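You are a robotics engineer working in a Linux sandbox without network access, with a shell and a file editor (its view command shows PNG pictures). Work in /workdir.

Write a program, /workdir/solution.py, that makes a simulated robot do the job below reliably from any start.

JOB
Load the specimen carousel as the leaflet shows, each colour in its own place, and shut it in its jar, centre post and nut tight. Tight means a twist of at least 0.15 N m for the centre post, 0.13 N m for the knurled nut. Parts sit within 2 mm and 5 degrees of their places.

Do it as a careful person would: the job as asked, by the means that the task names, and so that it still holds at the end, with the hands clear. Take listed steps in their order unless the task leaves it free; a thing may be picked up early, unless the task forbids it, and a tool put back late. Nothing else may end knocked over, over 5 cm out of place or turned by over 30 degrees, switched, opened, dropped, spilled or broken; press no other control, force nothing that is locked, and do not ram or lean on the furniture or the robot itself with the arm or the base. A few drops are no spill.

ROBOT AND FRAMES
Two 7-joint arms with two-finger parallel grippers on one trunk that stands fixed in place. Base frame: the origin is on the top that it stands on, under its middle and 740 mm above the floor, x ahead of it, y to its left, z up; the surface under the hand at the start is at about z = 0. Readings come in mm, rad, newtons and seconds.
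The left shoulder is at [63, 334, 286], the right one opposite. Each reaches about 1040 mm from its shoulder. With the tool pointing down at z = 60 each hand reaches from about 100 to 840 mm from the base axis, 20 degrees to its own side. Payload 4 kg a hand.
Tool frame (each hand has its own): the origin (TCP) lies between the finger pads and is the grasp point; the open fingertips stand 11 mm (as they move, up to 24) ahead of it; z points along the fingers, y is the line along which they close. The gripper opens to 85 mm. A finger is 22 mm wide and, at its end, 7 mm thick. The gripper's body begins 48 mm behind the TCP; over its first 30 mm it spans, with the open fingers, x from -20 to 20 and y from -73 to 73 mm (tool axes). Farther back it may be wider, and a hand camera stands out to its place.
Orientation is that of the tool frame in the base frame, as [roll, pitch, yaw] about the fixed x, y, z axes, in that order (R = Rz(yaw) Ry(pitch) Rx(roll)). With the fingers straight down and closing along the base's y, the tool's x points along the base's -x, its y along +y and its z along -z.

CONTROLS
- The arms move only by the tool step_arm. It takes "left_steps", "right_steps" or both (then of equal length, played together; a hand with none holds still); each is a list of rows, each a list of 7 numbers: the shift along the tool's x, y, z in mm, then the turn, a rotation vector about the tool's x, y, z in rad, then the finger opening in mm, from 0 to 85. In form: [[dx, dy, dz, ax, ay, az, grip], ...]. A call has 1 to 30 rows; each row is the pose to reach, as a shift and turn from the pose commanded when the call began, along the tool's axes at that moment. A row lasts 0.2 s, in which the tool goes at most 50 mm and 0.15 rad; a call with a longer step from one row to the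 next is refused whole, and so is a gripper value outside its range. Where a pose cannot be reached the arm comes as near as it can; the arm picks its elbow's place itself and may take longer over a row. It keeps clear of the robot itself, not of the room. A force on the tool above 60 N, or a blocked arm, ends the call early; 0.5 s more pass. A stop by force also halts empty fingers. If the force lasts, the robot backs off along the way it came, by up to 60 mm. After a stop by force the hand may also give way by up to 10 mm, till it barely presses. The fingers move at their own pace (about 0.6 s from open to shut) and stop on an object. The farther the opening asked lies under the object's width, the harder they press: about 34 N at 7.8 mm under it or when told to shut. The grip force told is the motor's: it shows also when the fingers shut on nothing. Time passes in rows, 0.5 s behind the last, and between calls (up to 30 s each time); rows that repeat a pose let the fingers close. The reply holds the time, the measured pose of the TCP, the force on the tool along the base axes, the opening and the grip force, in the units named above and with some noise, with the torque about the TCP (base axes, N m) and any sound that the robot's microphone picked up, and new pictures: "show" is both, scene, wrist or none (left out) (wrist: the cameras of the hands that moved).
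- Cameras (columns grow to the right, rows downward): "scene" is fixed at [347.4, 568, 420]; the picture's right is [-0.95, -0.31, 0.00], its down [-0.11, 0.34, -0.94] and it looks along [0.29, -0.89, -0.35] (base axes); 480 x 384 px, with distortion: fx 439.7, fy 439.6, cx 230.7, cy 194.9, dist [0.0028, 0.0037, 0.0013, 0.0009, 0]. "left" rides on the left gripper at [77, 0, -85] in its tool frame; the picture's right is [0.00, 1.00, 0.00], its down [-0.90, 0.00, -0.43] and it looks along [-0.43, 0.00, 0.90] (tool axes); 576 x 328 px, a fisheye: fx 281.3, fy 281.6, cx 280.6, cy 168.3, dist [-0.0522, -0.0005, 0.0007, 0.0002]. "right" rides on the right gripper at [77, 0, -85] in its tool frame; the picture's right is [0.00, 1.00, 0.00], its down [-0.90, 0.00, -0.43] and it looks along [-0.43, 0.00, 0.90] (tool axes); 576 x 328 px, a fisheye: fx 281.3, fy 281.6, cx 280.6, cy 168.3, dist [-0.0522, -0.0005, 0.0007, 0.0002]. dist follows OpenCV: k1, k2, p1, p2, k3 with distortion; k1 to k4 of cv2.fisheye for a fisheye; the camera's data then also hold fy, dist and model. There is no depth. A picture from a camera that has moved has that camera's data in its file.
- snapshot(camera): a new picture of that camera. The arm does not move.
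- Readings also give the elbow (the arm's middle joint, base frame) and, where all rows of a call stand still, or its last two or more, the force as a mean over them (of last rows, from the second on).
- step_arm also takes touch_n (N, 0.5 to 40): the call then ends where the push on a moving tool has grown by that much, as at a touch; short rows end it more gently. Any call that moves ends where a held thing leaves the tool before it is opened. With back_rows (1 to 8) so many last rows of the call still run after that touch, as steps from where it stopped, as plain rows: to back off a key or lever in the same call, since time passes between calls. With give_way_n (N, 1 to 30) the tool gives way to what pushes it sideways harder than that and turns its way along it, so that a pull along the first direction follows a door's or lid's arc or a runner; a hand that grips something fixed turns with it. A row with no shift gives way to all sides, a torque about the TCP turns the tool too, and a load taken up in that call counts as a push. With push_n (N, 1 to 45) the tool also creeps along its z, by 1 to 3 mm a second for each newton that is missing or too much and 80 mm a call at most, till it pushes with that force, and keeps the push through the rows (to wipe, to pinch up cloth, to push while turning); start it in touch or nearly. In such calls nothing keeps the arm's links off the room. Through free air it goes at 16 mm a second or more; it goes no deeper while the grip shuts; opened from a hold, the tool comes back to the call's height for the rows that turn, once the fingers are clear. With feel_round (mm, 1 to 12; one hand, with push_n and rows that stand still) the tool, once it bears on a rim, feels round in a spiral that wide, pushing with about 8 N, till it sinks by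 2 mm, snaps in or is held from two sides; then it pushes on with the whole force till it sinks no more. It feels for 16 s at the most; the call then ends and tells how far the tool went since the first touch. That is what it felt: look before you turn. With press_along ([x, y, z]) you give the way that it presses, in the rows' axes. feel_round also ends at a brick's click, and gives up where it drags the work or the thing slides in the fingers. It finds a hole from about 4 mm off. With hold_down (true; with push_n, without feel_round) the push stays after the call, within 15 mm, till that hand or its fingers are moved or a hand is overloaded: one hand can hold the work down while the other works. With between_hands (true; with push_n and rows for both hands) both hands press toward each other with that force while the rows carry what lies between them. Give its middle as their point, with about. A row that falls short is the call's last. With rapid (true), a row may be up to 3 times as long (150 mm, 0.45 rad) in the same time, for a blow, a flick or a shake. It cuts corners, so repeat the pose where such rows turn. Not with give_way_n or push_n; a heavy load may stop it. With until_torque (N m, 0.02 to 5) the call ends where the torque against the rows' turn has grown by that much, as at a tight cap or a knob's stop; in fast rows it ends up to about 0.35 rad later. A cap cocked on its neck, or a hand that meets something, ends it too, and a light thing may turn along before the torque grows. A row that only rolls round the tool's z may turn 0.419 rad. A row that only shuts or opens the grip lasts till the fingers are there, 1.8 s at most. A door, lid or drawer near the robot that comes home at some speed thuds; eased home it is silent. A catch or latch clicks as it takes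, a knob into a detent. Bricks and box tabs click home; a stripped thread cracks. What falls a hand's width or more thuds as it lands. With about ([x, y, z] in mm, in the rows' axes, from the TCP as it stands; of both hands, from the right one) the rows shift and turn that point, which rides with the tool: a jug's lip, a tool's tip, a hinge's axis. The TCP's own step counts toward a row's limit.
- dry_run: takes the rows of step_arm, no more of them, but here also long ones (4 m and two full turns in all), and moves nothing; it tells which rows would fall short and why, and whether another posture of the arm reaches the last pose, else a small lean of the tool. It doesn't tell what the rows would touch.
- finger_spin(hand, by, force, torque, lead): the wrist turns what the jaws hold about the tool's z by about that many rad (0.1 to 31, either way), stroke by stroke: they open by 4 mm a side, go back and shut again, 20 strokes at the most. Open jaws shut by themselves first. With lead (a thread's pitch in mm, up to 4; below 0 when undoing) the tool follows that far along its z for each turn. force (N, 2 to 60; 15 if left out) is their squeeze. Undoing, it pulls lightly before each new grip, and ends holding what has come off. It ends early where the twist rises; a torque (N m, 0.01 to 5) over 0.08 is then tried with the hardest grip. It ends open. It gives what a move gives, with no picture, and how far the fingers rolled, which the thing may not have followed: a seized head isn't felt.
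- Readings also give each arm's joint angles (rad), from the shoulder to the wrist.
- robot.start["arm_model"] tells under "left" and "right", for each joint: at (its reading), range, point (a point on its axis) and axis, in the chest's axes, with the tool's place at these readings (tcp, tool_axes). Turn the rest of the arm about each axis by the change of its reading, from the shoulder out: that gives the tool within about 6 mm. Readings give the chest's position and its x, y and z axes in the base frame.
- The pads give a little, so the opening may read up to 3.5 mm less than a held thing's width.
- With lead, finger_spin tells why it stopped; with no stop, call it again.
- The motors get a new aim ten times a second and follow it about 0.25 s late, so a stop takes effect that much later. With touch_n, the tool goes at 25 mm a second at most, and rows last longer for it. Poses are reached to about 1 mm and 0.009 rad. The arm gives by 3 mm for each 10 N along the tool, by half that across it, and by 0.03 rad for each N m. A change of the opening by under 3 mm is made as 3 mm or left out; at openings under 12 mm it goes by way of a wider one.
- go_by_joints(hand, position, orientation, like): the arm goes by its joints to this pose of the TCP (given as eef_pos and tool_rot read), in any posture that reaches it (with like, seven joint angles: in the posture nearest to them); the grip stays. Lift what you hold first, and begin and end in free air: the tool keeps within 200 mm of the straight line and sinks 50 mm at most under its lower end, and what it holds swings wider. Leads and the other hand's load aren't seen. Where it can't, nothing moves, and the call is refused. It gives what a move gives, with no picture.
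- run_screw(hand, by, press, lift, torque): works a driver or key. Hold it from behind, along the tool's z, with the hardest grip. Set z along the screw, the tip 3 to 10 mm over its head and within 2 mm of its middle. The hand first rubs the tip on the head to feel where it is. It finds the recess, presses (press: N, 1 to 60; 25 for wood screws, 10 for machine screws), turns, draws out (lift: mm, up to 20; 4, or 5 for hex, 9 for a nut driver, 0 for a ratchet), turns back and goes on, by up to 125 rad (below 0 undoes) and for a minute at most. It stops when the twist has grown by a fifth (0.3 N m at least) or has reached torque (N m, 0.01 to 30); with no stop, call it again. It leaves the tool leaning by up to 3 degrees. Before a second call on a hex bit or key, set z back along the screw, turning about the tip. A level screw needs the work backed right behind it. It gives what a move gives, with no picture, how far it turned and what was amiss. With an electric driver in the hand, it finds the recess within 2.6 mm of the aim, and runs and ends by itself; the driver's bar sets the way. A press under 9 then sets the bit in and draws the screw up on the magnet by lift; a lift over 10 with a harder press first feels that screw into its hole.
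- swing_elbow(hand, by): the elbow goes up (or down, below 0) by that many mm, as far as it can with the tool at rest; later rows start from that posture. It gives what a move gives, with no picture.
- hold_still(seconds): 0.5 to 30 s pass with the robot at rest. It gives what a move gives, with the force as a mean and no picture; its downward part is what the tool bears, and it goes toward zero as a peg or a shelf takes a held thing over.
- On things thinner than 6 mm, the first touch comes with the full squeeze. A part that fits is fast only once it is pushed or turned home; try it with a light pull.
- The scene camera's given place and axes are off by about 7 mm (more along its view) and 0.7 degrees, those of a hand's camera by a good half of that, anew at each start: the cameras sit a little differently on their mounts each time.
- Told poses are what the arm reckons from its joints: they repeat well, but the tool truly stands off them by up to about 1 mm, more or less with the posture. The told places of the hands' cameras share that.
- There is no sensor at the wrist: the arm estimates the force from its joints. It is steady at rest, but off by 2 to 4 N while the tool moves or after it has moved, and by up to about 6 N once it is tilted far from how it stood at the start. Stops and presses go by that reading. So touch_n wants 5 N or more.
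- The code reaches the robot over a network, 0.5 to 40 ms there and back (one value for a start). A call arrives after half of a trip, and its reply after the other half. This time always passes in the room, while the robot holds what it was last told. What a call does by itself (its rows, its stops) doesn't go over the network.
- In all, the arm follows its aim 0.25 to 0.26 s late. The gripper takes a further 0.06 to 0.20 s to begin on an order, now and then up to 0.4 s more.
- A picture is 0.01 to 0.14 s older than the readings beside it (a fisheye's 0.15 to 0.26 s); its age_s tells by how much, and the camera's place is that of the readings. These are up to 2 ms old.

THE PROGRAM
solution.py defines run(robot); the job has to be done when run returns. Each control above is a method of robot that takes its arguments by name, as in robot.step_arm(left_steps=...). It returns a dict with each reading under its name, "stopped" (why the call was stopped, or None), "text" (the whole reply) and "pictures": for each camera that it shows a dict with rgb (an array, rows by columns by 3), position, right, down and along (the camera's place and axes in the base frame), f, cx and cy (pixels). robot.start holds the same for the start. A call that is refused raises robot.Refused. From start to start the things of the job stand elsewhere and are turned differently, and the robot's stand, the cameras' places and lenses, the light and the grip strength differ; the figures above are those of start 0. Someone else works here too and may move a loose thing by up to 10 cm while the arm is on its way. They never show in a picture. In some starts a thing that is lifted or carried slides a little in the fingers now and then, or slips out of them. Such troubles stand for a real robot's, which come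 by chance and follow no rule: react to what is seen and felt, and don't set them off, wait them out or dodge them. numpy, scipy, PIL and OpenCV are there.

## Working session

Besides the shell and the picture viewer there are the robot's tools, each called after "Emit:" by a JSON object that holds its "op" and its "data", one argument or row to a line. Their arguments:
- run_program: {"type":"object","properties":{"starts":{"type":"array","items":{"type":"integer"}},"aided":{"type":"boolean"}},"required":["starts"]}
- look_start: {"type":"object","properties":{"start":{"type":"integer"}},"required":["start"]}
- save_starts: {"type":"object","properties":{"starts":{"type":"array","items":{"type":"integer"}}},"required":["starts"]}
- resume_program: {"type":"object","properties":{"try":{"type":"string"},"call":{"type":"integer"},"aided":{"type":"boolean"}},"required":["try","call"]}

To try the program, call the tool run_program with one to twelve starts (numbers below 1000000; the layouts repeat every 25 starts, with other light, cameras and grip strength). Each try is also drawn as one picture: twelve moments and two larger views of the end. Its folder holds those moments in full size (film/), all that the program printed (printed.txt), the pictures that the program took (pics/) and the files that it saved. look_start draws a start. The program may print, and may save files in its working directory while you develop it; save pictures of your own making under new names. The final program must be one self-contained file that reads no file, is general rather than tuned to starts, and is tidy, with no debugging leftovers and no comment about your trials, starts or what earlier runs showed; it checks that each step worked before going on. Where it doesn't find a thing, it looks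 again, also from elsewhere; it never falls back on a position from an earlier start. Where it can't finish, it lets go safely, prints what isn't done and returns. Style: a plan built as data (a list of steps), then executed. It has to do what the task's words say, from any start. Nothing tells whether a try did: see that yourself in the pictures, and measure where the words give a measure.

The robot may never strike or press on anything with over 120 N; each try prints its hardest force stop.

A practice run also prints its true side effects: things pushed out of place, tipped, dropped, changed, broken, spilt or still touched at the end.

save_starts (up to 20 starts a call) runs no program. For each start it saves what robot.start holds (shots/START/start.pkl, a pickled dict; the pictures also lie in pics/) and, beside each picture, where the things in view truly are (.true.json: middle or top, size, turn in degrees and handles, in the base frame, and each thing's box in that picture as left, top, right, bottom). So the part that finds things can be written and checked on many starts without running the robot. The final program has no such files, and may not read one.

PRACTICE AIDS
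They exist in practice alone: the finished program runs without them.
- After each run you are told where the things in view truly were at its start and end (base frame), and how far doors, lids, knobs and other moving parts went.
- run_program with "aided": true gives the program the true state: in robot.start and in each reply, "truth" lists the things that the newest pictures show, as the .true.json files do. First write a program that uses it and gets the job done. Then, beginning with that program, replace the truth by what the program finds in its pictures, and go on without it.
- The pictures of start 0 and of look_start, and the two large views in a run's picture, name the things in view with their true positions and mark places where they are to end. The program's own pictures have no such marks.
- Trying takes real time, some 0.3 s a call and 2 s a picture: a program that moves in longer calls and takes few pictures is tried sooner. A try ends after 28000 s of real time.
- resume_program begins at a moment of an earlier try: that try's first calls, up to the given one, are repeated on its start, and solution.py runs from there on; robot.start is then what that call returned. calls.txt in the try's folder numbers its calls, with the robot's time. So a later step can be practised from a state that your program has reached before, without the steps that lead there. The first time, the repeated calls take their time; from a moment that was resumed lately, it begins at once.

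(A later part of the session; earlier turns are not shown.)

View /workdir/v/a.png

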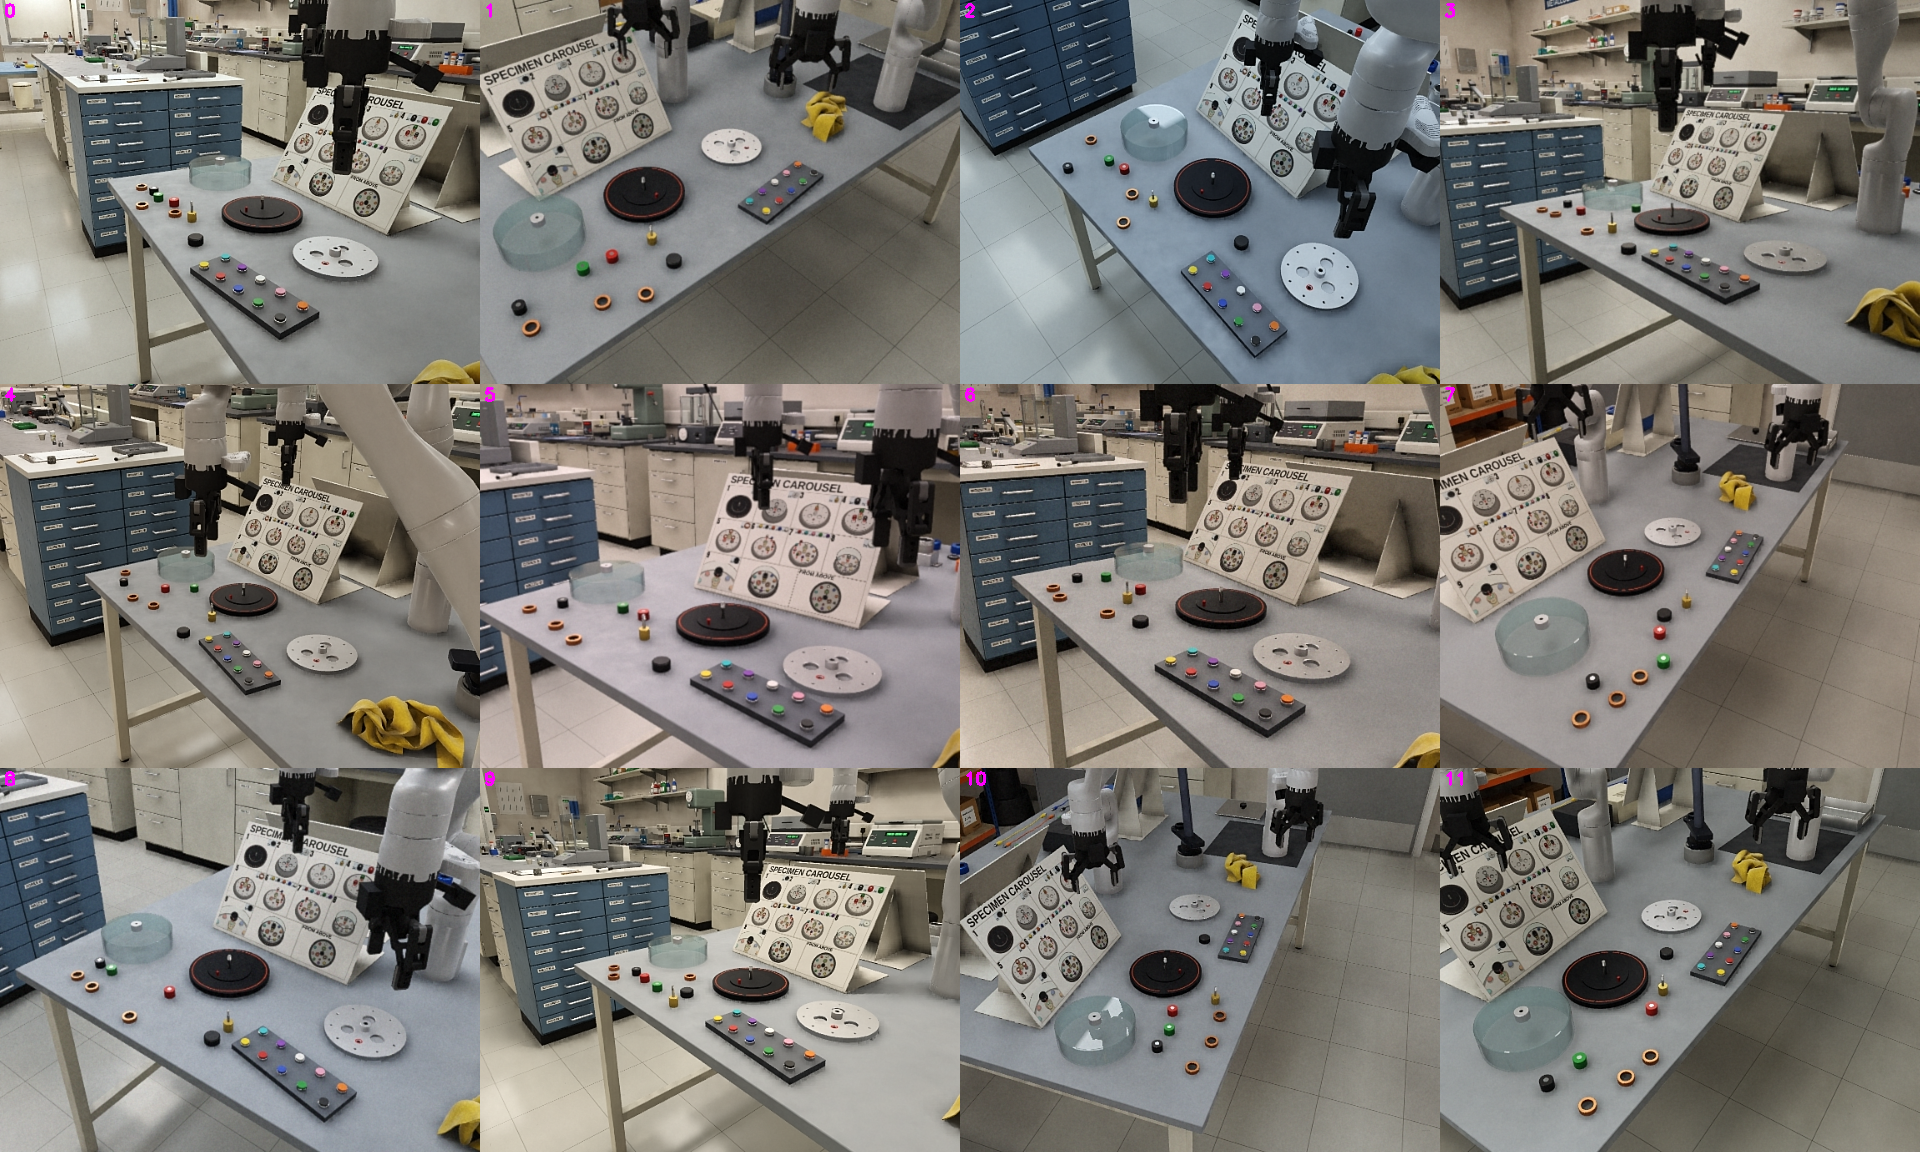

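View /workdir/v/b.png

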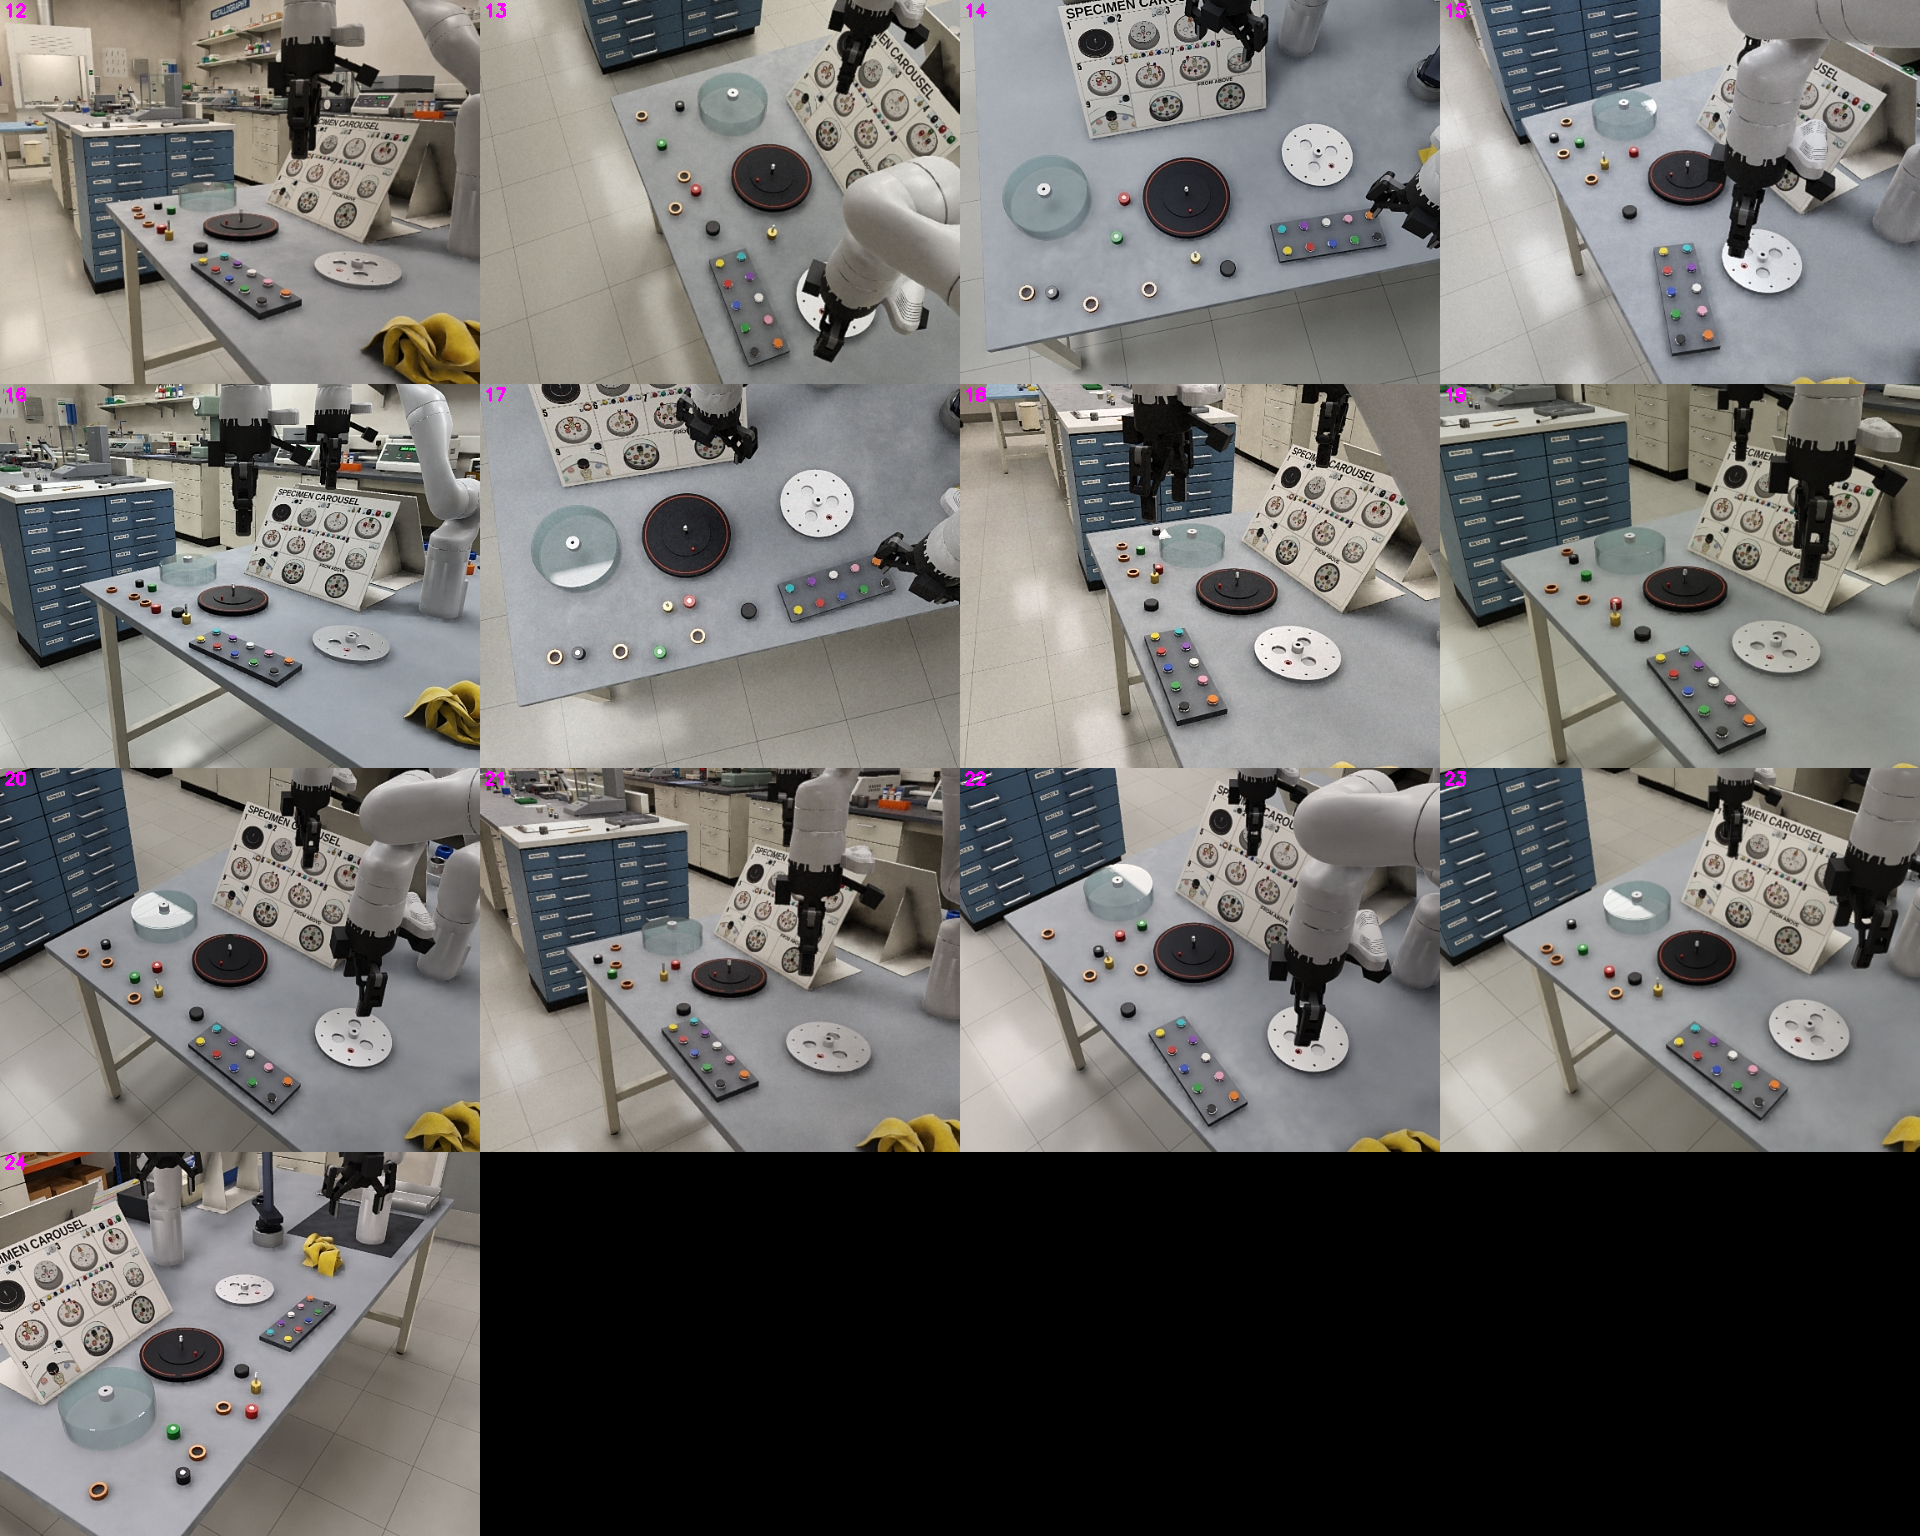

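```bash
cd /workdir; python3 -c "
import json,pickle
for i in range(25):
    T={}
    for c in ['scene','left','right']:
        for t in json.load(open(f'shots/{i}/pics/000_{c}.true.json'))['things']:
            T[(t['name'],tuple(t['centre']))]=t
    s=pickle.load(open(f'shots/{i}/start.pkl','rb'))
    print(i,'L',s['left_eef_pos'],'R',s['right_eef_pos'],s['right_joint angles'], 'chest',s['chest position'], s['arm_model']['right']['point'][0], s['pictures']['right']['f'],s['pictures']['left']['f'])
    print('   ',' | '.join(f\"{t['name'][:9]} {t['centre'][0]:.0f},{t['centre'][1]:.0f} y{t['yaw']:.0f}\" for t in T.values() if t['name']!='pin stub'), '| stub',[ (t['centre'][:2],t['yaw']) for t in T.values() if t['name']=='pin stub'][:1], len(T))
"
```

```text
0 L [375.6, 16.1, 267.4] R [487.4, -425.4, 323.8] [0.492, 0.44, 1.107, 1.461, -0.391, 1.477, -2.532] chest [-0.1, 0.1, 285.7] [60.0, -330.0, -128.3] 281.3 281.3
    jar base 568,-354 y134 | carousel  386,-203 y161 | small mou 842,-364 y117 | grounding 925,-427 y114 | small mou 790,-346 y113 | grounding 763,-292 y127 | small mou 874,-402 y117 | grounding 859,-309 y135 | stub [([496.0, -55.0], 147.0)] 16
1 L [543.7, -3.4, 310.1] R [430.3, -332.4, 312.3] [-0.962, 0.641, -1.623, 1.646, 0.641, 1.538, 2.445] chest [0.2, 0.2, 285.9] [60.0, -330.0, -128.3] 281.3 281.3
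    jar base 541,-339 y142 | carousel  329,-142 y168 | small mou 781,-422 y140 | grounding 921,-480 y122 | small mou 745,-372 y121 | grounding 856,-366 y137 | small mou 882,-515 y108 | grounding 832,-288 y141 | stub [([487.0, -33.0], 141.0)] 16
2 L [376.1, -22.7, 347.6] R [456.4, -394.8, 255.3] [0.641, 0.421, 1.143, 1.738, -0.401, 1.244, -2.541] chest [0.1, 0.1, 285.8] [60.0, -330.0, -128.3] 281.3 281.3
    jar base 557,-357 y146 | carousel  321,-126 y146 | small mou 828,-425 y123 | grounding 895,-504 y119 | small mou 783,-398 y113 | grounding 750,-318 y131 | small mou 927,-389 y119 | grounding 755,-229 y112 | stub [([485.0, -68.0], 132.0)] 16
3 L [538.9, 66.8, 288.0] R [469.7, -416.5, 348.7] [0.571, 0.386, 1.162, 1.454, -0.353, 1.527, -2.562] chest [-0.1, -0.2, 285.5] [60.0, -330.0, -128.3] 281.3 281.3
    jar base 555,-336 y135 | carousel  320,-126 y162 | small mou 660,-442 y143 | grounding 921,-432 y141 | small mou 806,-410 y125 | grounding 871,-392 y147 | small mou 863,-480 y127 | grounding 751,-258 y101 | stub [([478.0, -62.0], 132.0)] 16
4 L [541.9, 40.5, 316.5] R [439.4, -446.9, 335.3] [0.55, 0.33, 1.182, 1.559, -0.309, 1.457, -2.492] chest [-0.1, -0.0, 285.9] [60.0, -330.0, -128.3] 281.3 281.3
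    jar base 539,-368 y133 | carousel  316,-127 y166 | small mou 692,-411 y113 | grounding 934,-490 y144 | small mou 773,-391 y121 | grounding 773,-286 y151 | small mou 907,-410 y122 | grounding 846,-322 y131 | stub [([482.0, -72.0], 129.0)] 16
5 L [376.2, -11.5, 248.4] R [502.0, -374.9, 249.9] [0.628, 0.562, 1.169, 1.613, -0.529, 1.325, -2.522] chest [-0.1, 0.1, 285.7] [60.0, -330.0, -128.3] 281.3 281.3
    jar base 580,-325 y136 | carousel  409,-132 y140 | small mou 793,-416 y146 | grounding 1001,-434 y102 | small mou 744,-376 y120 | grounding 867,-271 y134 | small mou 933,-456 y169 | grounding 919,-342 y108 | stub [([518.0, -65.0], 134.0)] 16
6 L [542.5, -26.6, 301.6] R [505.9, -468.0, 272.1] [0.241, 0.489, 0.859, 1.482, -0.374, 1.34, -2.496] chest [-0.1, -0.1, 285.8] [60.0, -330.0, -128.3] 281.3 281.3
    jar base 518,-334 y130 | carousel  364,-151 y147 | small mou 814,-474 y128 | grounding 914,-390 y126 | small mou 709,-404 y155 | grounding 875,-337 y143 | small mou 881,-456 y134 | grounding 743,-268 y117 | stub [([468.0, -52.0], 142.0)] 16
7 L [536.1, 87.7, 253.6] R [489.2, -435.4, 349.2] [0.483, 0.463, 1.18, 1.377, -0.426, 1.574, -2.485] chest [-0.0, 0.0, 285.9] [60.0, -330.0, -128.3] 281.3 281.3
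    jar base 520,-320 y147 | carousel  357,-152 y154 | small mou 844,-312 y99 | grounding 932,-480 y118 | small mou 763,-298 y152 | grounding 906,-414 y143 | small mou 857,-449 y125 | grounding 867,-363 y148 | stub [([507.0, -44.0], 140.0)] 16
8 L [375.1, 23.2, 271.5] R [399.1, -450.1, 294.5] [0.545, 0.213, 1.084, 1.768, -0.195, 1.278, -2.553] chest [0.1, -0.1, 285.8] [60.0, -330.0, -128.3] 281.3 281.3
    jar base 549,-375 y132 | carousel  307,-136 y144 | small mou 825,-416 y121 | grounding 903,-408 y131 | small mou 691,-309 y164 | grounding 865,-357 y143 | small mou 855,-452 y148 | grounding 776,-238 y114 | stub [([459.0, -64.0], 123.0)] 16
9 L [542.9, -12.6, 290.6] R [264.6, -748.2, 301.9] [-1.038, 0.382, 0.12, 1.396, -0.045, 1.365, -1.981] chest [-0.1, -0.2, 285.6] [60.0, -330.0, -128.3] 281.3 281.3
    jar base 538,-330 y140 | carousel  364,-158 y162 | small mou 766,-290 y162 | grounding 923,-427 y133 | small mou 812,-345 y130 | grounding 901,-361 y137 | small mou 847,-390 y159 | grounding 696,-370 y114 | stub [([504.0, -75.0], 131.0)] 16
10 L [539.7, 57.9, 285.6] R [486.9, -477.6, 249.2] [0.201, 0.459, 0.805, 1.585, -0.344, 1.244, -2.477] chest [0.1, -0.0, 285.8] [60.0, -330.0, -128.3] 281.3 281.3
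    jar base 590,-345 y130 | carousel  311,-128 y160 | small mou 795,-422 y135 | grounding 920,-423 y132 | small mou 738,-389 y170 | grounding 868,-350 y131 | small mou 833,-468 y153 | grounding 800,-294 y170 | stub [([508.0, -94.0], 137.0)] 16
11 L [542.4, 32.3, 285.2] R [508.7, -573.1, 263.4] [-0.148, 0.55, 0.6, 1.332, -0.307, 1.353, -2.395] chest [-0.0, -0.0, 285.7] [60.0, -330.0, -128.3] 281.3 281.3
    jar base 585,-356 y130 | carousel  353,-162 y-169 | small mou 817,-422 y136 | grounding 915,-413 y153 | small mou 707,-272 y155 | grounding 870,-344 y109 | small mou 856,-480 y126 | grounding 831,-295 y134 | stub [([529.0, -81.0], 140.0)] 16
12 L [375.2, 19.6, 257.2] R [437.9, -321.5, 245.5] [-0.873, 0.639, -1.433, 1.775, 0.656, 1.326, 2.429] chest [-0.1, -0.0, 286.0] [60.0, -330.0, -128.3] 281.3 281.3
    jar base 576,-335 y140 | carousel  291,-153 y132 | small mou 807,-415 y151 | grounding 920,-419 y154 | small mou 756,-254 y161 | grounding 875,-353 y145 | small mou 868,-452 y120 | grounding 814,-293 y104 | stub [([472.0, -47.0], 140.0)] 16
13 L [376.1, -2.5, 264.3] R [472.0, -412.3, 347.2] [0.576, 0.393, 1.164, 1.452, -0.36, 1.529, -2.566] chest [0.0, -0.1, 285.9] [60.0, -330.0, -128.3] 281.3 281.3
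    jar base 570,-380 y145 | carousel  350,-147 y155 | small mou 852,-366 y97 | grounding 945,-434 y95 | small mou 718,-275 y157 | grounding 761,-301 y140 | small mou 866,-501 y139 | grounding 742,-213 y161 | stub [([494.0, -83.0], 132.0)] 16
14 L [539.4, 59.9, 300.2] R [420.5, -344.4, 337.0] [-1.033, 0.562, -1.611, 1.604, 0.562, 1.564, 2.552] chest [0.1, 0.0, 285.7] [60.0, -330.0, -128.3] 281.3 281.3
    jar base 576,-322 y135 | carousel  324,-134 y167 | small mou 736,-391 y126 | grounding 930,-473 y146 | small mou 655,-431 y109 | grounding 877,-350 y154 | small mou 902,-429 y128 | grounding 788,-271 y118 | stub [([466.0, -40.0], 133.0)] 16
15 L [376.5, 4.9, 261.7] R [435.5, -496.4, 275.5] [0.161, 0.325, 0.789, 1.658, -0.241, 1.258, -2.466] chest [0.1, -0.1, 285.8] [60.0, -330.0, -128.3] 281.3 281.3
    jar base 538,-351 y128 | carousel  330,-151 y131 | small mou 843,-398 y129 | grounding 921,-479 y115 | small mou 693,-402 y152 | grounding 865,-347 y155 | small mou 918,-398 y128 | grounding 757,-277 y140 | stub [([439.0, -39.0], 115.0)] 16
16 L [540.8, 55.4, 304.6] R [370.2, -273.0, 329.7] [2.054, -0.545, 1.272, 1.794, 0.518, 1.529, 2.29] chest [-0.1, -0.1, 285.8] [60.0, -330.0, -128.3] 281.3 281.3
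    jar base 586,-350 y140 | carousel  319,-130 y160 | small mou 825,-423 y147 | grounding 941,-411 y125 | small mou 778,-275 y132 | grounding 861,-364 y151 | small mou 872,-457 y160 | grounding 817,-319 y135 | stub [([533.0, -80.0], 142.0)] 16
17 L [542.7, 29.7, 284.6] R [481.1, -365.3, 244.0] [0.688, 0.515, 1.178, 1.695, -0.497, 1.272, -2.545] chest [-0.0, -0.0, 285.9] [60.0, -330.0, -128.3] 281.3 281.3
    jar base 582,-377 y144 | carousel  368,-176 y157 | small mou 822,-286 y148 | grounding 942,-460 y128 | small mou 703,-292 y139 | grounding 863,-354 y127 | small mou 911,-423 y137 | grounding 754,-239 y123 | stub [([498.0, -68.0], 140.0)] 16
18 L [543.0, -12.7, 320.9] R [362.6, -282.5, 348.8] [1.995, -0.541, 1.208, 1.761, 0.501, 1.59, 2.309] chest [0.1, -0.0, 285.9] [60.0, -330.0, -128.3] 281.3 281.3
    jar base 528,-326 y131 | carousel  349,-160 y170 | small mou 839,-417 y138 | grounding 904,-425 y120 | small mou 742,-338 y136 | grounding 860,-365 y112 | small mou 862,-551 y150 | grounding 794,-302 y108 | stub [([509.0, -39.0], 132.0)] 16
19 L [376.2, -14.2, 276.3] R [468.8, -480.2, 296.6] [0.265, 0.398, 0.909, 1.534, -0.316, 1.365, -2.47] chest [-0.1, -0.0, 285.6] [60.0, -330.0, -128.3] 281.3 281.3
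    jar base 572,-380 y127 | carousel  379,-192 y164 | small mou 810,-400 y119 | grounding 904,-529 y146 | small mou 708,-288 y135 | grounding 871,-337 y138 | small mou 869,-483 y127 | grounding 785,-302 y145 | stub [([484.0, -60.0], 127.0)] 16
20 L [376.5, -18.2, 244.7] R [418.6, -345.7, 320.6] [-1.033, 0.625, -1.658, 1.651, 0.62, 1.555, 2.489] chest [-0.1, -0.0, 285.9] [60.0, -330.0, -128.3] 281.3 281.3
    jar base 571,-375 y148 | carousel  319,-117 y160 | small mou 802,-315 y142 | grounding 947,-419 y157 | small mou 751,-350 y118 | grounding 878,-378 y149 | small mou 892,-445 y130 | grounding 796,-250 y128 | stub [([541.0, -71.0], 134.0)] 16
21 L [375.7, -16.2, 245.0] R [436.1, -450.4, 340.7] [0.552, 0.321, 1.194, 1.553, -0.302, 1.47, -2.485] chest [0.0, -0.1, 285.9] [60.0, -330.0, -128.3] 281.3 281.3
    jar base 556,-365 y134 | carousel  318,-123 y160 | small mou 850,-317 y146 | grounding 911,-482 y169 | small mou 706,-400 y125 | grounding 865,-375 y162 | small mou 923,-391 y131 | grounding 794,-278 y160 | stub [([525.0, -63.0], 131.0)] 16
22 L [375.5, 19.5, 275.2] R [440.6, -437.9, 271.0] [0.513, 0.361, 1.089, 1.719, -0.335, 1.265, -2.491] chest [-0.1, 0.1, 286.0] [60.0, -330.0, -128.3] 281.3 281.3
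    jar base 558,-361 y135 | carousel  311,-133 y150 | small mou 693,-442 y107 | grounding 921,-400 y154 | small mou 741,-401 y152 | grounding 788,-269 y157 | small mou 782,-344 y104 | grounding 674,-295 y130 | stub [([512.0, -64.0], 125.0)] 16
23 L [376.1, -16.9, 337.1] R [491.5, -455.4, 260.0] [0.267, 0.449, 0.829, 1.567, -0.342, 1.276, -2.527] chest [0.2, 0.1, 285.8] [60.0, -330.0, -128.3] 281.3 281.3
    jar base 564,-360 y120 | carousel  347,-132 y138 | small mou 842,-391 y146 | grounding 933,-401 y156 | small mou 770,-309 y125 | grounding 902,-359 y138 | small mou 885,-495 y117 | grounding 750,-242 y152 | stub [([511.0, -60.0], 135.0)] 16
24 L [542.5, 26.1, 301.8] R [419.5, -345.9, 331.1] [-1.035, 0.585, -1.63, 1.621, 0.583, 1.56, 2.529] chest [-0.2, -0.1, 285.8] [60.0, -330.0, -128.3] 281.3 281.3
    jar base 561,-356 y128 | carousel  305,-151 y131 | small mou 801,-404 y133 | grounding 904,-541 y117 | small mou 780,-249 y150 | grounding 754,-300 y114 | small mou 907,-400 y116 | grounding 858,-368 y122 | stub [([473.0, -72.0], 132.0)] 16
```

```bash
cd /workdir; cat > camlib.py <<'E'
import numpy as np, cv2, json, pickle
class Cam:
    def __init__(s,p):
        s.rgb=p.get('rgb'); s.p=np.array(p['position'],float)
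        R=np.array([p['right'],p['down'],p['along']],float).T
        u,_,vt=np.linalg.svd(R); s.R=u@vt
        s.fx=p['f']; s.fy=p.get('fy',p['f']); s.cx=p['cx']; s.cy=p['cy']; s.k=np.array(p.get('dist',[0]*5),float); s.fish=p.get('model')=='fisheye'
    def proj(s,P):
        P=np.asarray(P,float); c=(P-s.p)@s.R
        if s.fish:
            r=np.hypot(c[...,0],c[...,1]); th=np.arctan2(r,c[...,2]); t2=th*th
            d=th*(1+t2*(s.k[0]+t2*(s.k[1]+t2*(s.k[2]+t2*s.k[3]))))/np.maximum(r,1e-9)
            x,y=c[...,0]*d,c[...,1]*d
        else:
            a,b=c[...,0]/c[...,2],c[...,1]/c[...,2]; r2=a*a+b*b; k=s.k
            g=1+r2*(k[0]+r2*(k[1]+r2*k[4]))
            x=a*g+2*k[2]*a*b+k[3]*(r2+2*a*a); y=b*g+k[2]*(r2+2*b*b)+2*k[3]*a*b
        return np.stack([s.fx*x+s.cx,s.fy*y+s.cy],-1)
    def ray(s,uv):
        uv=np.asarray(uv,float); x=(uv[...,0]-s.cx)/s.fx; y=(uv[...,1]-s.cy)/s.fy
        if s.fish:
            d=np.hypot(x,y); th=d.copy()
            for _ in range(10):
                t2=th*th; th=d/(1+t2*(s.k[0]+t2*(s.k[1]+t2*(s.k[2]+t2*s.k[3]))))
            q=np.sin(th)/np.maximum(d,1e-9); c=np.stack([x*q,y*q,np.cos(th)],-1)
        else:
            c=np.stack([x,y,np.ones_like(x)],-1); c/=np.linalg.norm(c,axis=-1,keepdims=True)
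        return c@s.R.T
    def onz(s,uv,z):
        r=s.ray(uv); return s.p+r*((z-s.p[2])/r[...,2])[...,None]
    def ortho(s,c,z,half,res,img=None):
        n=int(round(2*half/res)); g=(np.arange(n)-(n-1)/2)*res
        X,Y=np.meshgrid(c[0]+g,c[1]-g); uv=s.proj(np.stack([X,Y,np.full_like(X,z)],-1)).astype(np.float32)
        return cv2.remap(s.rgb if img is None else img,uv[...,0],uv[...,1],cv2.INTER_CUBIC)
def load(png):
    j=json.load(open(png[:-4]+'.json')); j['rgb']=cv2.imread(png)[...,::-1].copy(); return Cam(j)
def tri(cams,uvs):
    A=np.zeros((3,3)); b=np.zeros(3)
    for c,uv in zip(cams,uvs):
        d=c.ray(uv); M=np.eye(3)-np.outer(d,d); A+=M; b+=M@c.p
    return np.linalg.solve(A,b)
E
python3 -c "
from camlib import *
np.set_printoptions(precision=1,suppress=True)
s=load('shots/0/pics/000_scene.png'); r=load('shots/0/pics/000_right.png'); l=load('shots/0/pics/000_left.png')
print(s.onz([[815/3,543/3],[1165/3,705/3],[325/3,535/3],[660/3,535/3]],0))
print(r.onz([[505/3,505/3],[790/3,965/3],[1242/3,585/3],[1080/3,660/3]],0)); print(l.onz([168/3,212/3],0))
print(tri([s,r],[[945/3,255/3],[5/3,578/3]]))
print('lid knob',tri([s,r],[[660/3,476/3],[593/3,768/3]]))
print('post top',tri([s,r],[[575/3,603/3],[1097/3,703/3]]))
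print('nut top',tri([s,r],[[587/3,710/3],[1243/3,597/3]]))
"

```

```text
[[ 617.3 -635.9    0. ]
 [ 292.4 -360.7    0. ]
 [1088.8 -506.4    0. ]
 [ 770.4 -611.5    0. ]]
[[ 605.8 -618.3    0. ]
 [1047.7 -470.8    0. ]
 [ 661.  -176.6    0. ]
 [ 711.9 -278.3    0. ]]
[ 287.9 -352.8    0. ]
[ 515.8 -732.2  266.2]
lid knob [ 749.5 -569.6   69.2]
post top [ 713.7 -279.5   52.6]
nut top [ 665.5 -182.1   17.9]
```

```bash
cd /workdir; cat > mlib.py <<'E'
import numpy as np, pickle
from scipy.spatial.transform import Rotation as Rot
np.set_printoptions(precision=2,suppress=True,linewidth=200)
DOWN=np.diag([-1.,1,-1])
def Rz(a): return Rot.from_euler('z',a).as_matrix()
def Ry(a): return Rot.from_euler('y',a).as_matrix()
def att(yaw,tilt=0):
    "camera behind the tool, looking along heading yaw; tilt>0 points the fingers forward"
    return Rz(np.radians(yaw))@Ry(-np.radians(tilt))@DOWN
CAM=np.array([77,0,-85.])
class Arm:
    def __init__(s,robot,side):
        s.r=robot; s.side=side; s.last=robot.start; s.grip=85; s.log=[]
    @property
    def p(s): return np.array(s.last[s.side+'_eef_pos'])
    @property
    def R(s): return Rot.from_euler('xyz',s.last[s.side+'_tool_rot']).as_matrix()
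    @property
    def q(s): return np.array(s.last[s.side+'_joint angles'])
    def rows(s,p,R,v=40,w=0.14,grip=None):
        d=s.R.T@(np.array(p,float)-s.p); a=Rot.from_matrix(s.R.T@R).as_rotvec()
        n=max(1,int(np.ceil(max(np.linalg.norm(d)/v,np.linalg.norm(a)/w))))
        g=s.grip if grip is None else grip
        return [[*(d*k/n),*(a*k/n),g] for k in range(1,n+1)]
    def step(s,rows,**kw):
        s.last=s.r.step_arm(**{s.side+'_steps':[[float(x) for x in r] for r in rows]},**kw); s.grip=rows[-1][6]
        if s.last['stopped']: print('STOP',s.last['stopped'])
        return s.last
    def move(s,p,R=None,v=40,grip=None,**kw):
        R=s.R if R is None else R
        while True:
            rows=s.rows(p,R,v,grip=grip)
            if len(rows)<=29: s.step(rows+rows[-1:],**kw); break
            s.step(rows[:29],**kw)
            if s.last['stopped']: break
        print('move',np.array(p),'err',s.p-p,np.degrees(Rot.from_matrix(s.R@R.T).as_rotvec()),'q',s.q,'t',s.last['time'])
    def snap(s,cam=None):
        s.last=s.r.snapshot(camera=cam or s.side); s.log.append(s.last); return s.last
    def look(s,target,dist,yaw,tilt=0):
        R=att(yaw,tilt); c=np.array(target)-dist*(R@[-0.43,0,0.903]); s.move(c-R@CAM,R); return s.snap()
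E
cat > ex1.py <<'E'
def run(robot):
    L=Arm(robot,'left'); A=Arm(robot,'right')
    L.move([400,250,300],att(0))
    A.last=L.last
    A.move([560,-330,300],att(0))
    A.move([560,-330,280],att(-65))
    n=np.array([0.64,0.77,0]); t=np.array([-0.77,0.64,0]); up=np.array([-0.64*0.45,-0.77*0.45,0.89])
    o=np.array([450,-491,0.])
    r=A.look(o+up*150,290,-130,25)
    print(r['text'])
    A.look(o+up*90+t*110,190,-130,20)
    A.look(o+up*90-t*110,190,-130,20)
    A.look(o+up*190-t*110,190,-130,20)
    A.look(o+up*190+t*110,190,-130,20)
    print(r.get('truth'))
E
cat mlib.py ex1.py > solution.py
```

```text
(no output)
```

Emit:
{"op": "run_program", "data": {
  "starts": [0,1],
  "aided": true
}}

```text
start 0: the program crashed; ended at 6 s after 5 calls; force stops 0; side effects: none; picture: runs/004_start0/film.png
truly, at the start (base frame, mm): jar base middle [568.0, -354.0, 28.0], turned 134.0 degrees; carousel plate middle [386.0, -203.0, 12.0], turned 161.0 degrees; small mount middle [842.0, -364.0, 10.0], turned 117.0 degrees; grounding collar middle [925.0, -427.0, 5.0], turned 114.0 degrees; small mount middle [790.0, -346.0, 10.0], turned 113.0 degrees; grounding collar middle [763.0, -292.0, 5.0], turned 127.0 degrees; small mount middle [874.0, -402.0, 10.0], turned 117.0 degrees; grounding collar middle [859.0, -309.0, 5.0], turned 135.0 degrees; pin stub middle [496.0, -55.0, 13.0], turned 147.0 degrees; pin stub middle [522.0, -15.0, 13.0], turned 147.0 degrees; pin stub middle [416.0, -3.0, 13.0], turned 147.0 degrees; pin stub middle [442.0, 37.0, 13.0], turned 147.0 degrees; pin stub middle [603.0, -68.0, 13.0], turned 147.0 degrees; pin stub middle [536.0, -82.0, 13.0], turned 147.0 degrees; pin stub middle [482.0, 11.0, 13.0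], turned 147.0 degrees; pin stub middle [456.0, -29.0, 13.0], turned 147.0 degrees
truly, at the end (base frame, mm): jar base middle [568.0, -354.0, 28.0], turned 134.0 degrees; carousel plate middle [386.0, -203.0, 12.0], turned 161.0 degrees; small mount middle [842.0, -364.0, 10.0], turned 117.0 degrees; grounding collar middle [925.0, -427.0, 5.0], turned 114.0 degrees; small mount middle [790.0, -346.0, 10.0], turned 113.0 degrees; grounding collar middle [763.0, -292.0, 5.0], turned 127.0 degrees; small mount middle [874.0, -402.0, 10.0], turned 117.0 degrees; grounding collar middle [859.0, -309.0, 5.0], turned 135.0 degrees; pin stub middle [496.0, -55.0, 13.0], turned 147.0 degrees; pin stub middle [522.0, -15.0, 13.0], turned 147.0 degrees; pin stub middle [416.0, -3.0, 13.0], turned 147.0 degrees; pin stub middle [442.0, 37.0, 13.0], turned 147.0 degrees; pin stub middle [603.0, -68.0, 13.0], turned 147.0 degrees; pin stub middle [536.0, -82.0, 13.0], turned 147.0 degrees; pin stub middle [482.0, 11.0, 13.0], turned 147.0 degrees; pin stub middle [456.0, -29.0, 13.0], turned 147.0 degrees
move [400 250 300] err [0.1 0.2 0. ] [-0.09 -0.    0.09] q [ 0.24  0.12  0.01  1.76 -0.    1.27  2.92] t 1.9
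move [ 560 -330  300] err [-0.5  0.1  0.4] [-0.21 -0.11 -0.02] q [ 0.56  0.6   1.04  1.3  -0.51  1.51 -2.73] t 3.5
move [ 560 -330  280] err [-0.8 -1.2  4.6] [-0.04 -0.14 18.38] q [ 0.63  1.15  2.    1.34 -1.21  2.05 -3.06] t 5.5
move [ 482.64 -452.6   273.64] err [ 74.16 119.5   10.16] [27.16  0.61 81.6 ] q [ 0.63  1.15  2.    1.35 -1.2   2.05 -3.06] t 6.2
taken
Traceback (most recent call last):
  File "solution.py", line 51, in run
    A.look(o+up*90+t*110,190,-130,20)
    ~~~~~~^^^^^^^^^^^^^^^^^^^^^^^^^^^
  File "solution.py", line 40, in look
    R=att(yaw,tilt); c=np.array(target)-dist*(R@[-0.43,0,0.903]); s.move(c-R@CAM,R); return s.snap()
                                                                  ~~~~~~^^^^^^^^^^^
  File "solution.py", line 32, in move
    rows=s.rows(p,R,v,grip=grip)
  File "solution.py", line 21, in rows
    d=s.R.T@(np.array(p,float)-s.p); a=Rot.from_matrix(s.R.T@R).as_rotvec()
      ^^^
  File "solution.py", line 17, in R
    def R(s): return Rot.from_euler('xyz',s.last[s.side+'_tool_rot']).as_matrix()
                                          ~~~~~~^^^^^^^^^^^^^^^^^^^^
KeyError: 'right_tool_rot'

start 1: the program crashed; ended at 9 s after 5 calls; force stops 0; side effects: none; picture: runs/004_start1/film.png
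truly, at the start (base frame, mm): jar base middle [541.0, -339.0, 28.0], turned 142.0 degrees; carousel plate middle [329.0, -142.0, 12.0], turned 168.0 degrees; small mount middle [781.0, -422.0, 10.0], turned 140.0 degrees; grounding collar middle [921.0, -480.0, 5.0], turned 122.0 degrees; small mount middle [745.0, -372.0, 10.0], turned 121.0 degrees; grounding collar middle [856.0, -366.0, 5.0], turned 137.0 degrees; small mount middle [882.0, -515.0, 10.0], turned 108.0 degrees; grounding collar middle [832.0, -288.0, 5.0], turned 141.0 degrees; pin stub middle [487.0, -33.0, 13.0], turned 141.0 degrees; pin stub middle [517.0, 5.0, 13.0], turned 141.0 degrees; pin stub middle [412.0, 27.0, 13.0], turned 141.0 degrees; pin stub middle [442.0, 65.0, 13.0], turned 141.0 degrees; pin stub middle [592.0, -56.0, 13.0], turned 141.0 degrees; pin stub middle [524.0, -63.0, 13.0], turned 141.0 degrees; pin stub middle [479.0, 35.0, 13.0], turned 141.0 degrees; pin stub middle [449.0, -3.0, 13.0], turned 141.0 degrees
truly, at the end (base frame, mm): jar base middle [541.0, -339.0, 28.0], turned 142.0 degrees; carousel plate middle [329.0, -142.0, 12.0], turned 168.0 degrees; small mount middle [781.0, -422.0, 10.0], turned 140.0 degrees; grounding collar middle [921.0, -480.0, 5.0], turned 122.0 degrees; small mount middle [745.0, -372.0, 10.0], turned 121.0 degrees; grounding collar middle [856.0, -366.0, 5.0], turned 137.0 degrees; small mount middle [882.0, -515.0, 10.0], turned 108.0 degrees; grounding collar middle [832.0, -288.0, 5.0], turned 141.0 degrees; pin stub middle [487.0, -33.0, 13.0], turned 141.0 degrees; pin stub middle [517.0, 5.0, 13.0], turned 141.0 degrees; pin stub middle [412.0, 27.0, 13.0], turned 141.0 degrees; pin stub middle [442.0, 65.0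, 13.0], turned 141.0 degrees; pin stub middle [592.0, -56.0, 13.0], turned 141.0 degrees; pin stub middle [524.0, -63.0, 13.0], turned 141.0 degrees; pin stub middle [479.0, 35.0, 13.0], turned 141.0 degrees; pin stub middle [449.0, -3.0, 13.0], turned 141.0 degrees
move [400 250 300] err [-0.1  0.2 -0.1] [-0.15 -0.11  0.09] q [-0.07  0.13 -0.33  1.75  0.04  1.26  2.86] t 2.3
move [ 560 -330  300] err [-0.3 -0.2 -0.1] [ 0.09 -0.11 -0.03] q [-0.6   0.81 -1.37  1.24  0.79  1.65  2.55] t 4.0
move [ 560 -330  280] err [-0.2 -0.3  0.6] [0.12 0.28 0.22] q [-0.55  0.71 -1.09  1.29  0.61  1.5   1.54] t 6.5
move [ 482.64 -452.6   273.64] err [-0.44  0.4   0.06] [-0.13 -0.27 -0.07] q [-0.43  0.61 -0.68  1.35  0.63  1.67  0.59] t 9.1
taken
Traceback (most recent call last):
  File "solution.py", line 51, in run
    A.look(o+up*90+t*110,190,-130,20)
    ~~~~~~^^^^^^^^^^^^^^^^^^^^^^^^^^^
  File "solution.py", line 40, in look
    R=att(yaw,tilt); c=np.array(target)-dist*(R@[-0.43,0,0.903]); s.move(c-R@CAM,R); return s.snap()
                                                                  ~~~~~~^^^^^^^^^^^
  File "solution.py", line 32, in move
    rows=s.rows(p,R,v,grip=grip)
  File "solution.py", line 21, in rows
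    d=s.R.T@(np.array(p,float)-s.p); a=Rot.from_matrix(s.R.T@R).as_rotvec()
      ^^^
  File "solution.py", line 17, in R
    def R(s): return Rot.from_euler('xyz',s.last[s.side+'_tool_rot']).as_matrix()
                                          ~~~~~~^^^^^^^^^^^^^^^^^^^^
KeyError: 'right_tool_rot'
```

```bash
cd /workdir; cat >> mlib.py <<'E'
class Kin:
    def __init__(s,start,side):
        m=start['arm_model'][side]; s.at=np.array(m['at']); s.pt=np.array(m['point']); s.ax=np.array(m['axis']); s.ax/=np.linalg.norm(s.ax,axis=1)[:,None]
        s.lim=np.array(m['range']); s.tcp=np.array(m['tcp']); s.T=np.array(m['tool_axes']).T; s.o=np.array(start['chest position']); s.C=np.array(start['chest axes']).T
    def fk(s,q):
        R=s.C.copy(); t=s.o.copy(); P=[];A=[]
        for i in range(7):
            P.append(R@s.pt[i]+t); A.append(R@s.ax[i]); r=Rot.from_rotvec(s.ax[i]*(q[i]-s.at[i])).as_matrix()
            t=t+R@(s.pt[i]-r@s.pt[i]); R=R@r
        return R@s.tcp+t,R@s.T,np.array(P),np.array(A)
    def ik(s,p,R,q0):
        q=np.array(q0,float)
        for _ in range(100):
            pp,RR,P,A=s.fk(q); e=np.r_[(p-pp)/300,Rot.from_matrix(R@RR.T).as_rotvec()]
            J=np.r_[np.cross(A,pp-P).T/300,A.T]; J[:,2]=0
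            dq=J.T@np.linalg.solve(J@J.T+1e-3*np.eye(6),e); q=np.clip(q+dq*min(1,0.3/max(np.abs(dq).max(),1e-9)),s.lim[:,0],s.lim[:,1])
            if np.abs(e).max()<1e-4: break
        return q,np.abs(e).max()*300
E
python3 - <<'E'
import re
s=open('/workdir/mlib.py').read()
s=s.replace("s.last=s.r.snapshot(camera=cam or s.side); s.log.append(s.last); return s.last","r=s.r.snapshot(camera=cam or s.side); s.log.append(r); return r")
open('/workdir/mlib.py','w').write(s)
E
python3 -c "
from mlib import *
s=pickle.load(open('shots/0/start.pkl','rb')); K=Kin(s,'right')
print(K.fk(np.array([ 0.56,0.6,1.04,1.3,-0.51,1.51,-2.73]))[:2])
print(K.fk(np.zeros(7)))
for p,y,t in [((560,-330,300),180,0),((560,-330,300),-130,0),((560,-330,300),100,0),((560,-330,30),180,0),((750,-570,60),160,0),((750,-570,60),160,-10),((1001,-434,5),174,-45),((1001,-434,5),174,-40),((925,-427,5),174,-30),((925,-427,5),174,-25),((420,40,20),180,0)]:
    print(p,y,t,K.ik(np.array(p),att(y,t),[0,0.6,0,1.3,0,1.2,0]))
"

```

```text
(array([ 560.01, -332.33,  300.09]), array([[-1.  ,  0.01,  0.01],
       [ 0.01,  1.  , -0.  ],
       [-0.01, -0.  , -1.  ]]))
(array([  60.15, -328.45, 1330.35]), array([[-1.,  0.,  0.],
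       [-0., -1.,  0.],
       [ 0.,  0.,  1.]]), array([[  60.03, -329.88,  157.4 ],
       [  60.01, -335.2 ,  285.7 ],
       [  60.05, -341.62,  496.09],
       [  60.05, -335.27,  706.49],
       [  60.05, -328.89,  914.94],
       [  60.07, -328.67, 1020.85],
       [  60.09, -328.5 , 1188.25]]), array([[ 0.,  0.,  1.],
       [-0.,  1.,  0.],
       [-0., -0., -1.],
       [-0.,  1., -0.],
       [ 0., -0., -1.],
       [-0.,  1., -0.],
       [-0., -0., -1.]]))
(560, -330, 300) 180 0 (array([-0.  ,  0.47,  0.  ,  1.27, -0.  ,  1.41,  0.  ]), np.float64(0.00033712731964090456))
(560, -330, 300) -130 0 (array([-0.  ,  0.47,  0.  ,  1.27, -0.  ,  1.41,  0.88]), np.float64(0.001476185503288813))
(560, -330, 300) 100 0 (array([-0.  ,  0.47,  0.  ,  1.27, -0.  ,  1.41, -1.39]), np.float64(0.0002008988533668535))
(560, -330, 30) 180 0 (array([-0.  ,  0.79,  0.  ,  1.66, -0.  ,  0.69,  0.  ]), np.float64(0.0003497417280138537))
(750, -570, 60) 160 0 (array([-0.34,  1.45,  0.  ,  0.03, -0.  ,  1.67, -0.01]), np.float64(3.339361490135296))
(750, -570, 60) 160 -10 (array([-0.34,  1.12,  0.  ,  0.78,  0.  ,  1.06, -0.01]), np.float64(0.02369893875084017))
(1001, -434, 5) 174 -45 (array([-0.11,  1.56,  0.  ,  0.23, -0.01,  0.57,  0.02]), np.float64(0.005463297305027481))
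(1001, -434, 5) 174 -40 (array([-0.11,  1.75,  0.  ,  0.03, -0.01,  0.95,  0.01]), np.float64(28.93851499206494))
(925, -427, 5) 174 -30 (array([-0.12,  1.39,  0.  ,  0.46, -0.01,  0.76,  0.01]), np.float64(0.0024741488937252143))
(925, -427, 5) 174 -25 (array([-0.12,  1.6 ,  0.  ,  0.03, -0.  ,  1.17,  0.01]), np.float64(42.08914814683201))
(420, 40, 20) 180 0 (array([ 0.8 ,  0.83,  0.  ,  1.6 , -0.  ,  0.71, -0.8 ]), np.float64(0.005819910998809519))
```

```bash
cd /workdir; cat > ex1.py <<'E'
def run(robot):
    L=Arm(robot,'left'); A=Arm(robot,'right'); K=Kin(robot.start,'right')
    L.move([400,250,300],att(0))
    A.last=L.last
    p=np.array([560,-300,330.]); R=att(180)
    q,_=K.ik(p,R,[0,0.6,0,1.3,0,1.2,0])
    A.last=robot.go_by_joints(hand='right',position=list(p),orientation=list(Rot.from_matrix(R).as_euler('xyz')),like=list(q))
    print(A.last['text'])
    n=np.array([0.64,0.77,0]); t=np.array([-0.77,0.64,0]); up=np.array([-0.64*0.45,-0.77*0.45,0.89])
    o=np.array([450,-491,0.])
    r=A.look(o+up*150,290,-130,25)
    print({k:v for k,v in r.items() if k!='pictures'})
    A.look(o+up*90+t*110,190,-130,20)
    A.look(o+up*90-t*110,190,-130,20)
    A.look(o+up*190-t*110,190,-130,20)
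    A.look(o+up*190+t*110,190,-130,20)
E
cat mlib.py ex1.py > solution.py
```

```text
(no output)
```

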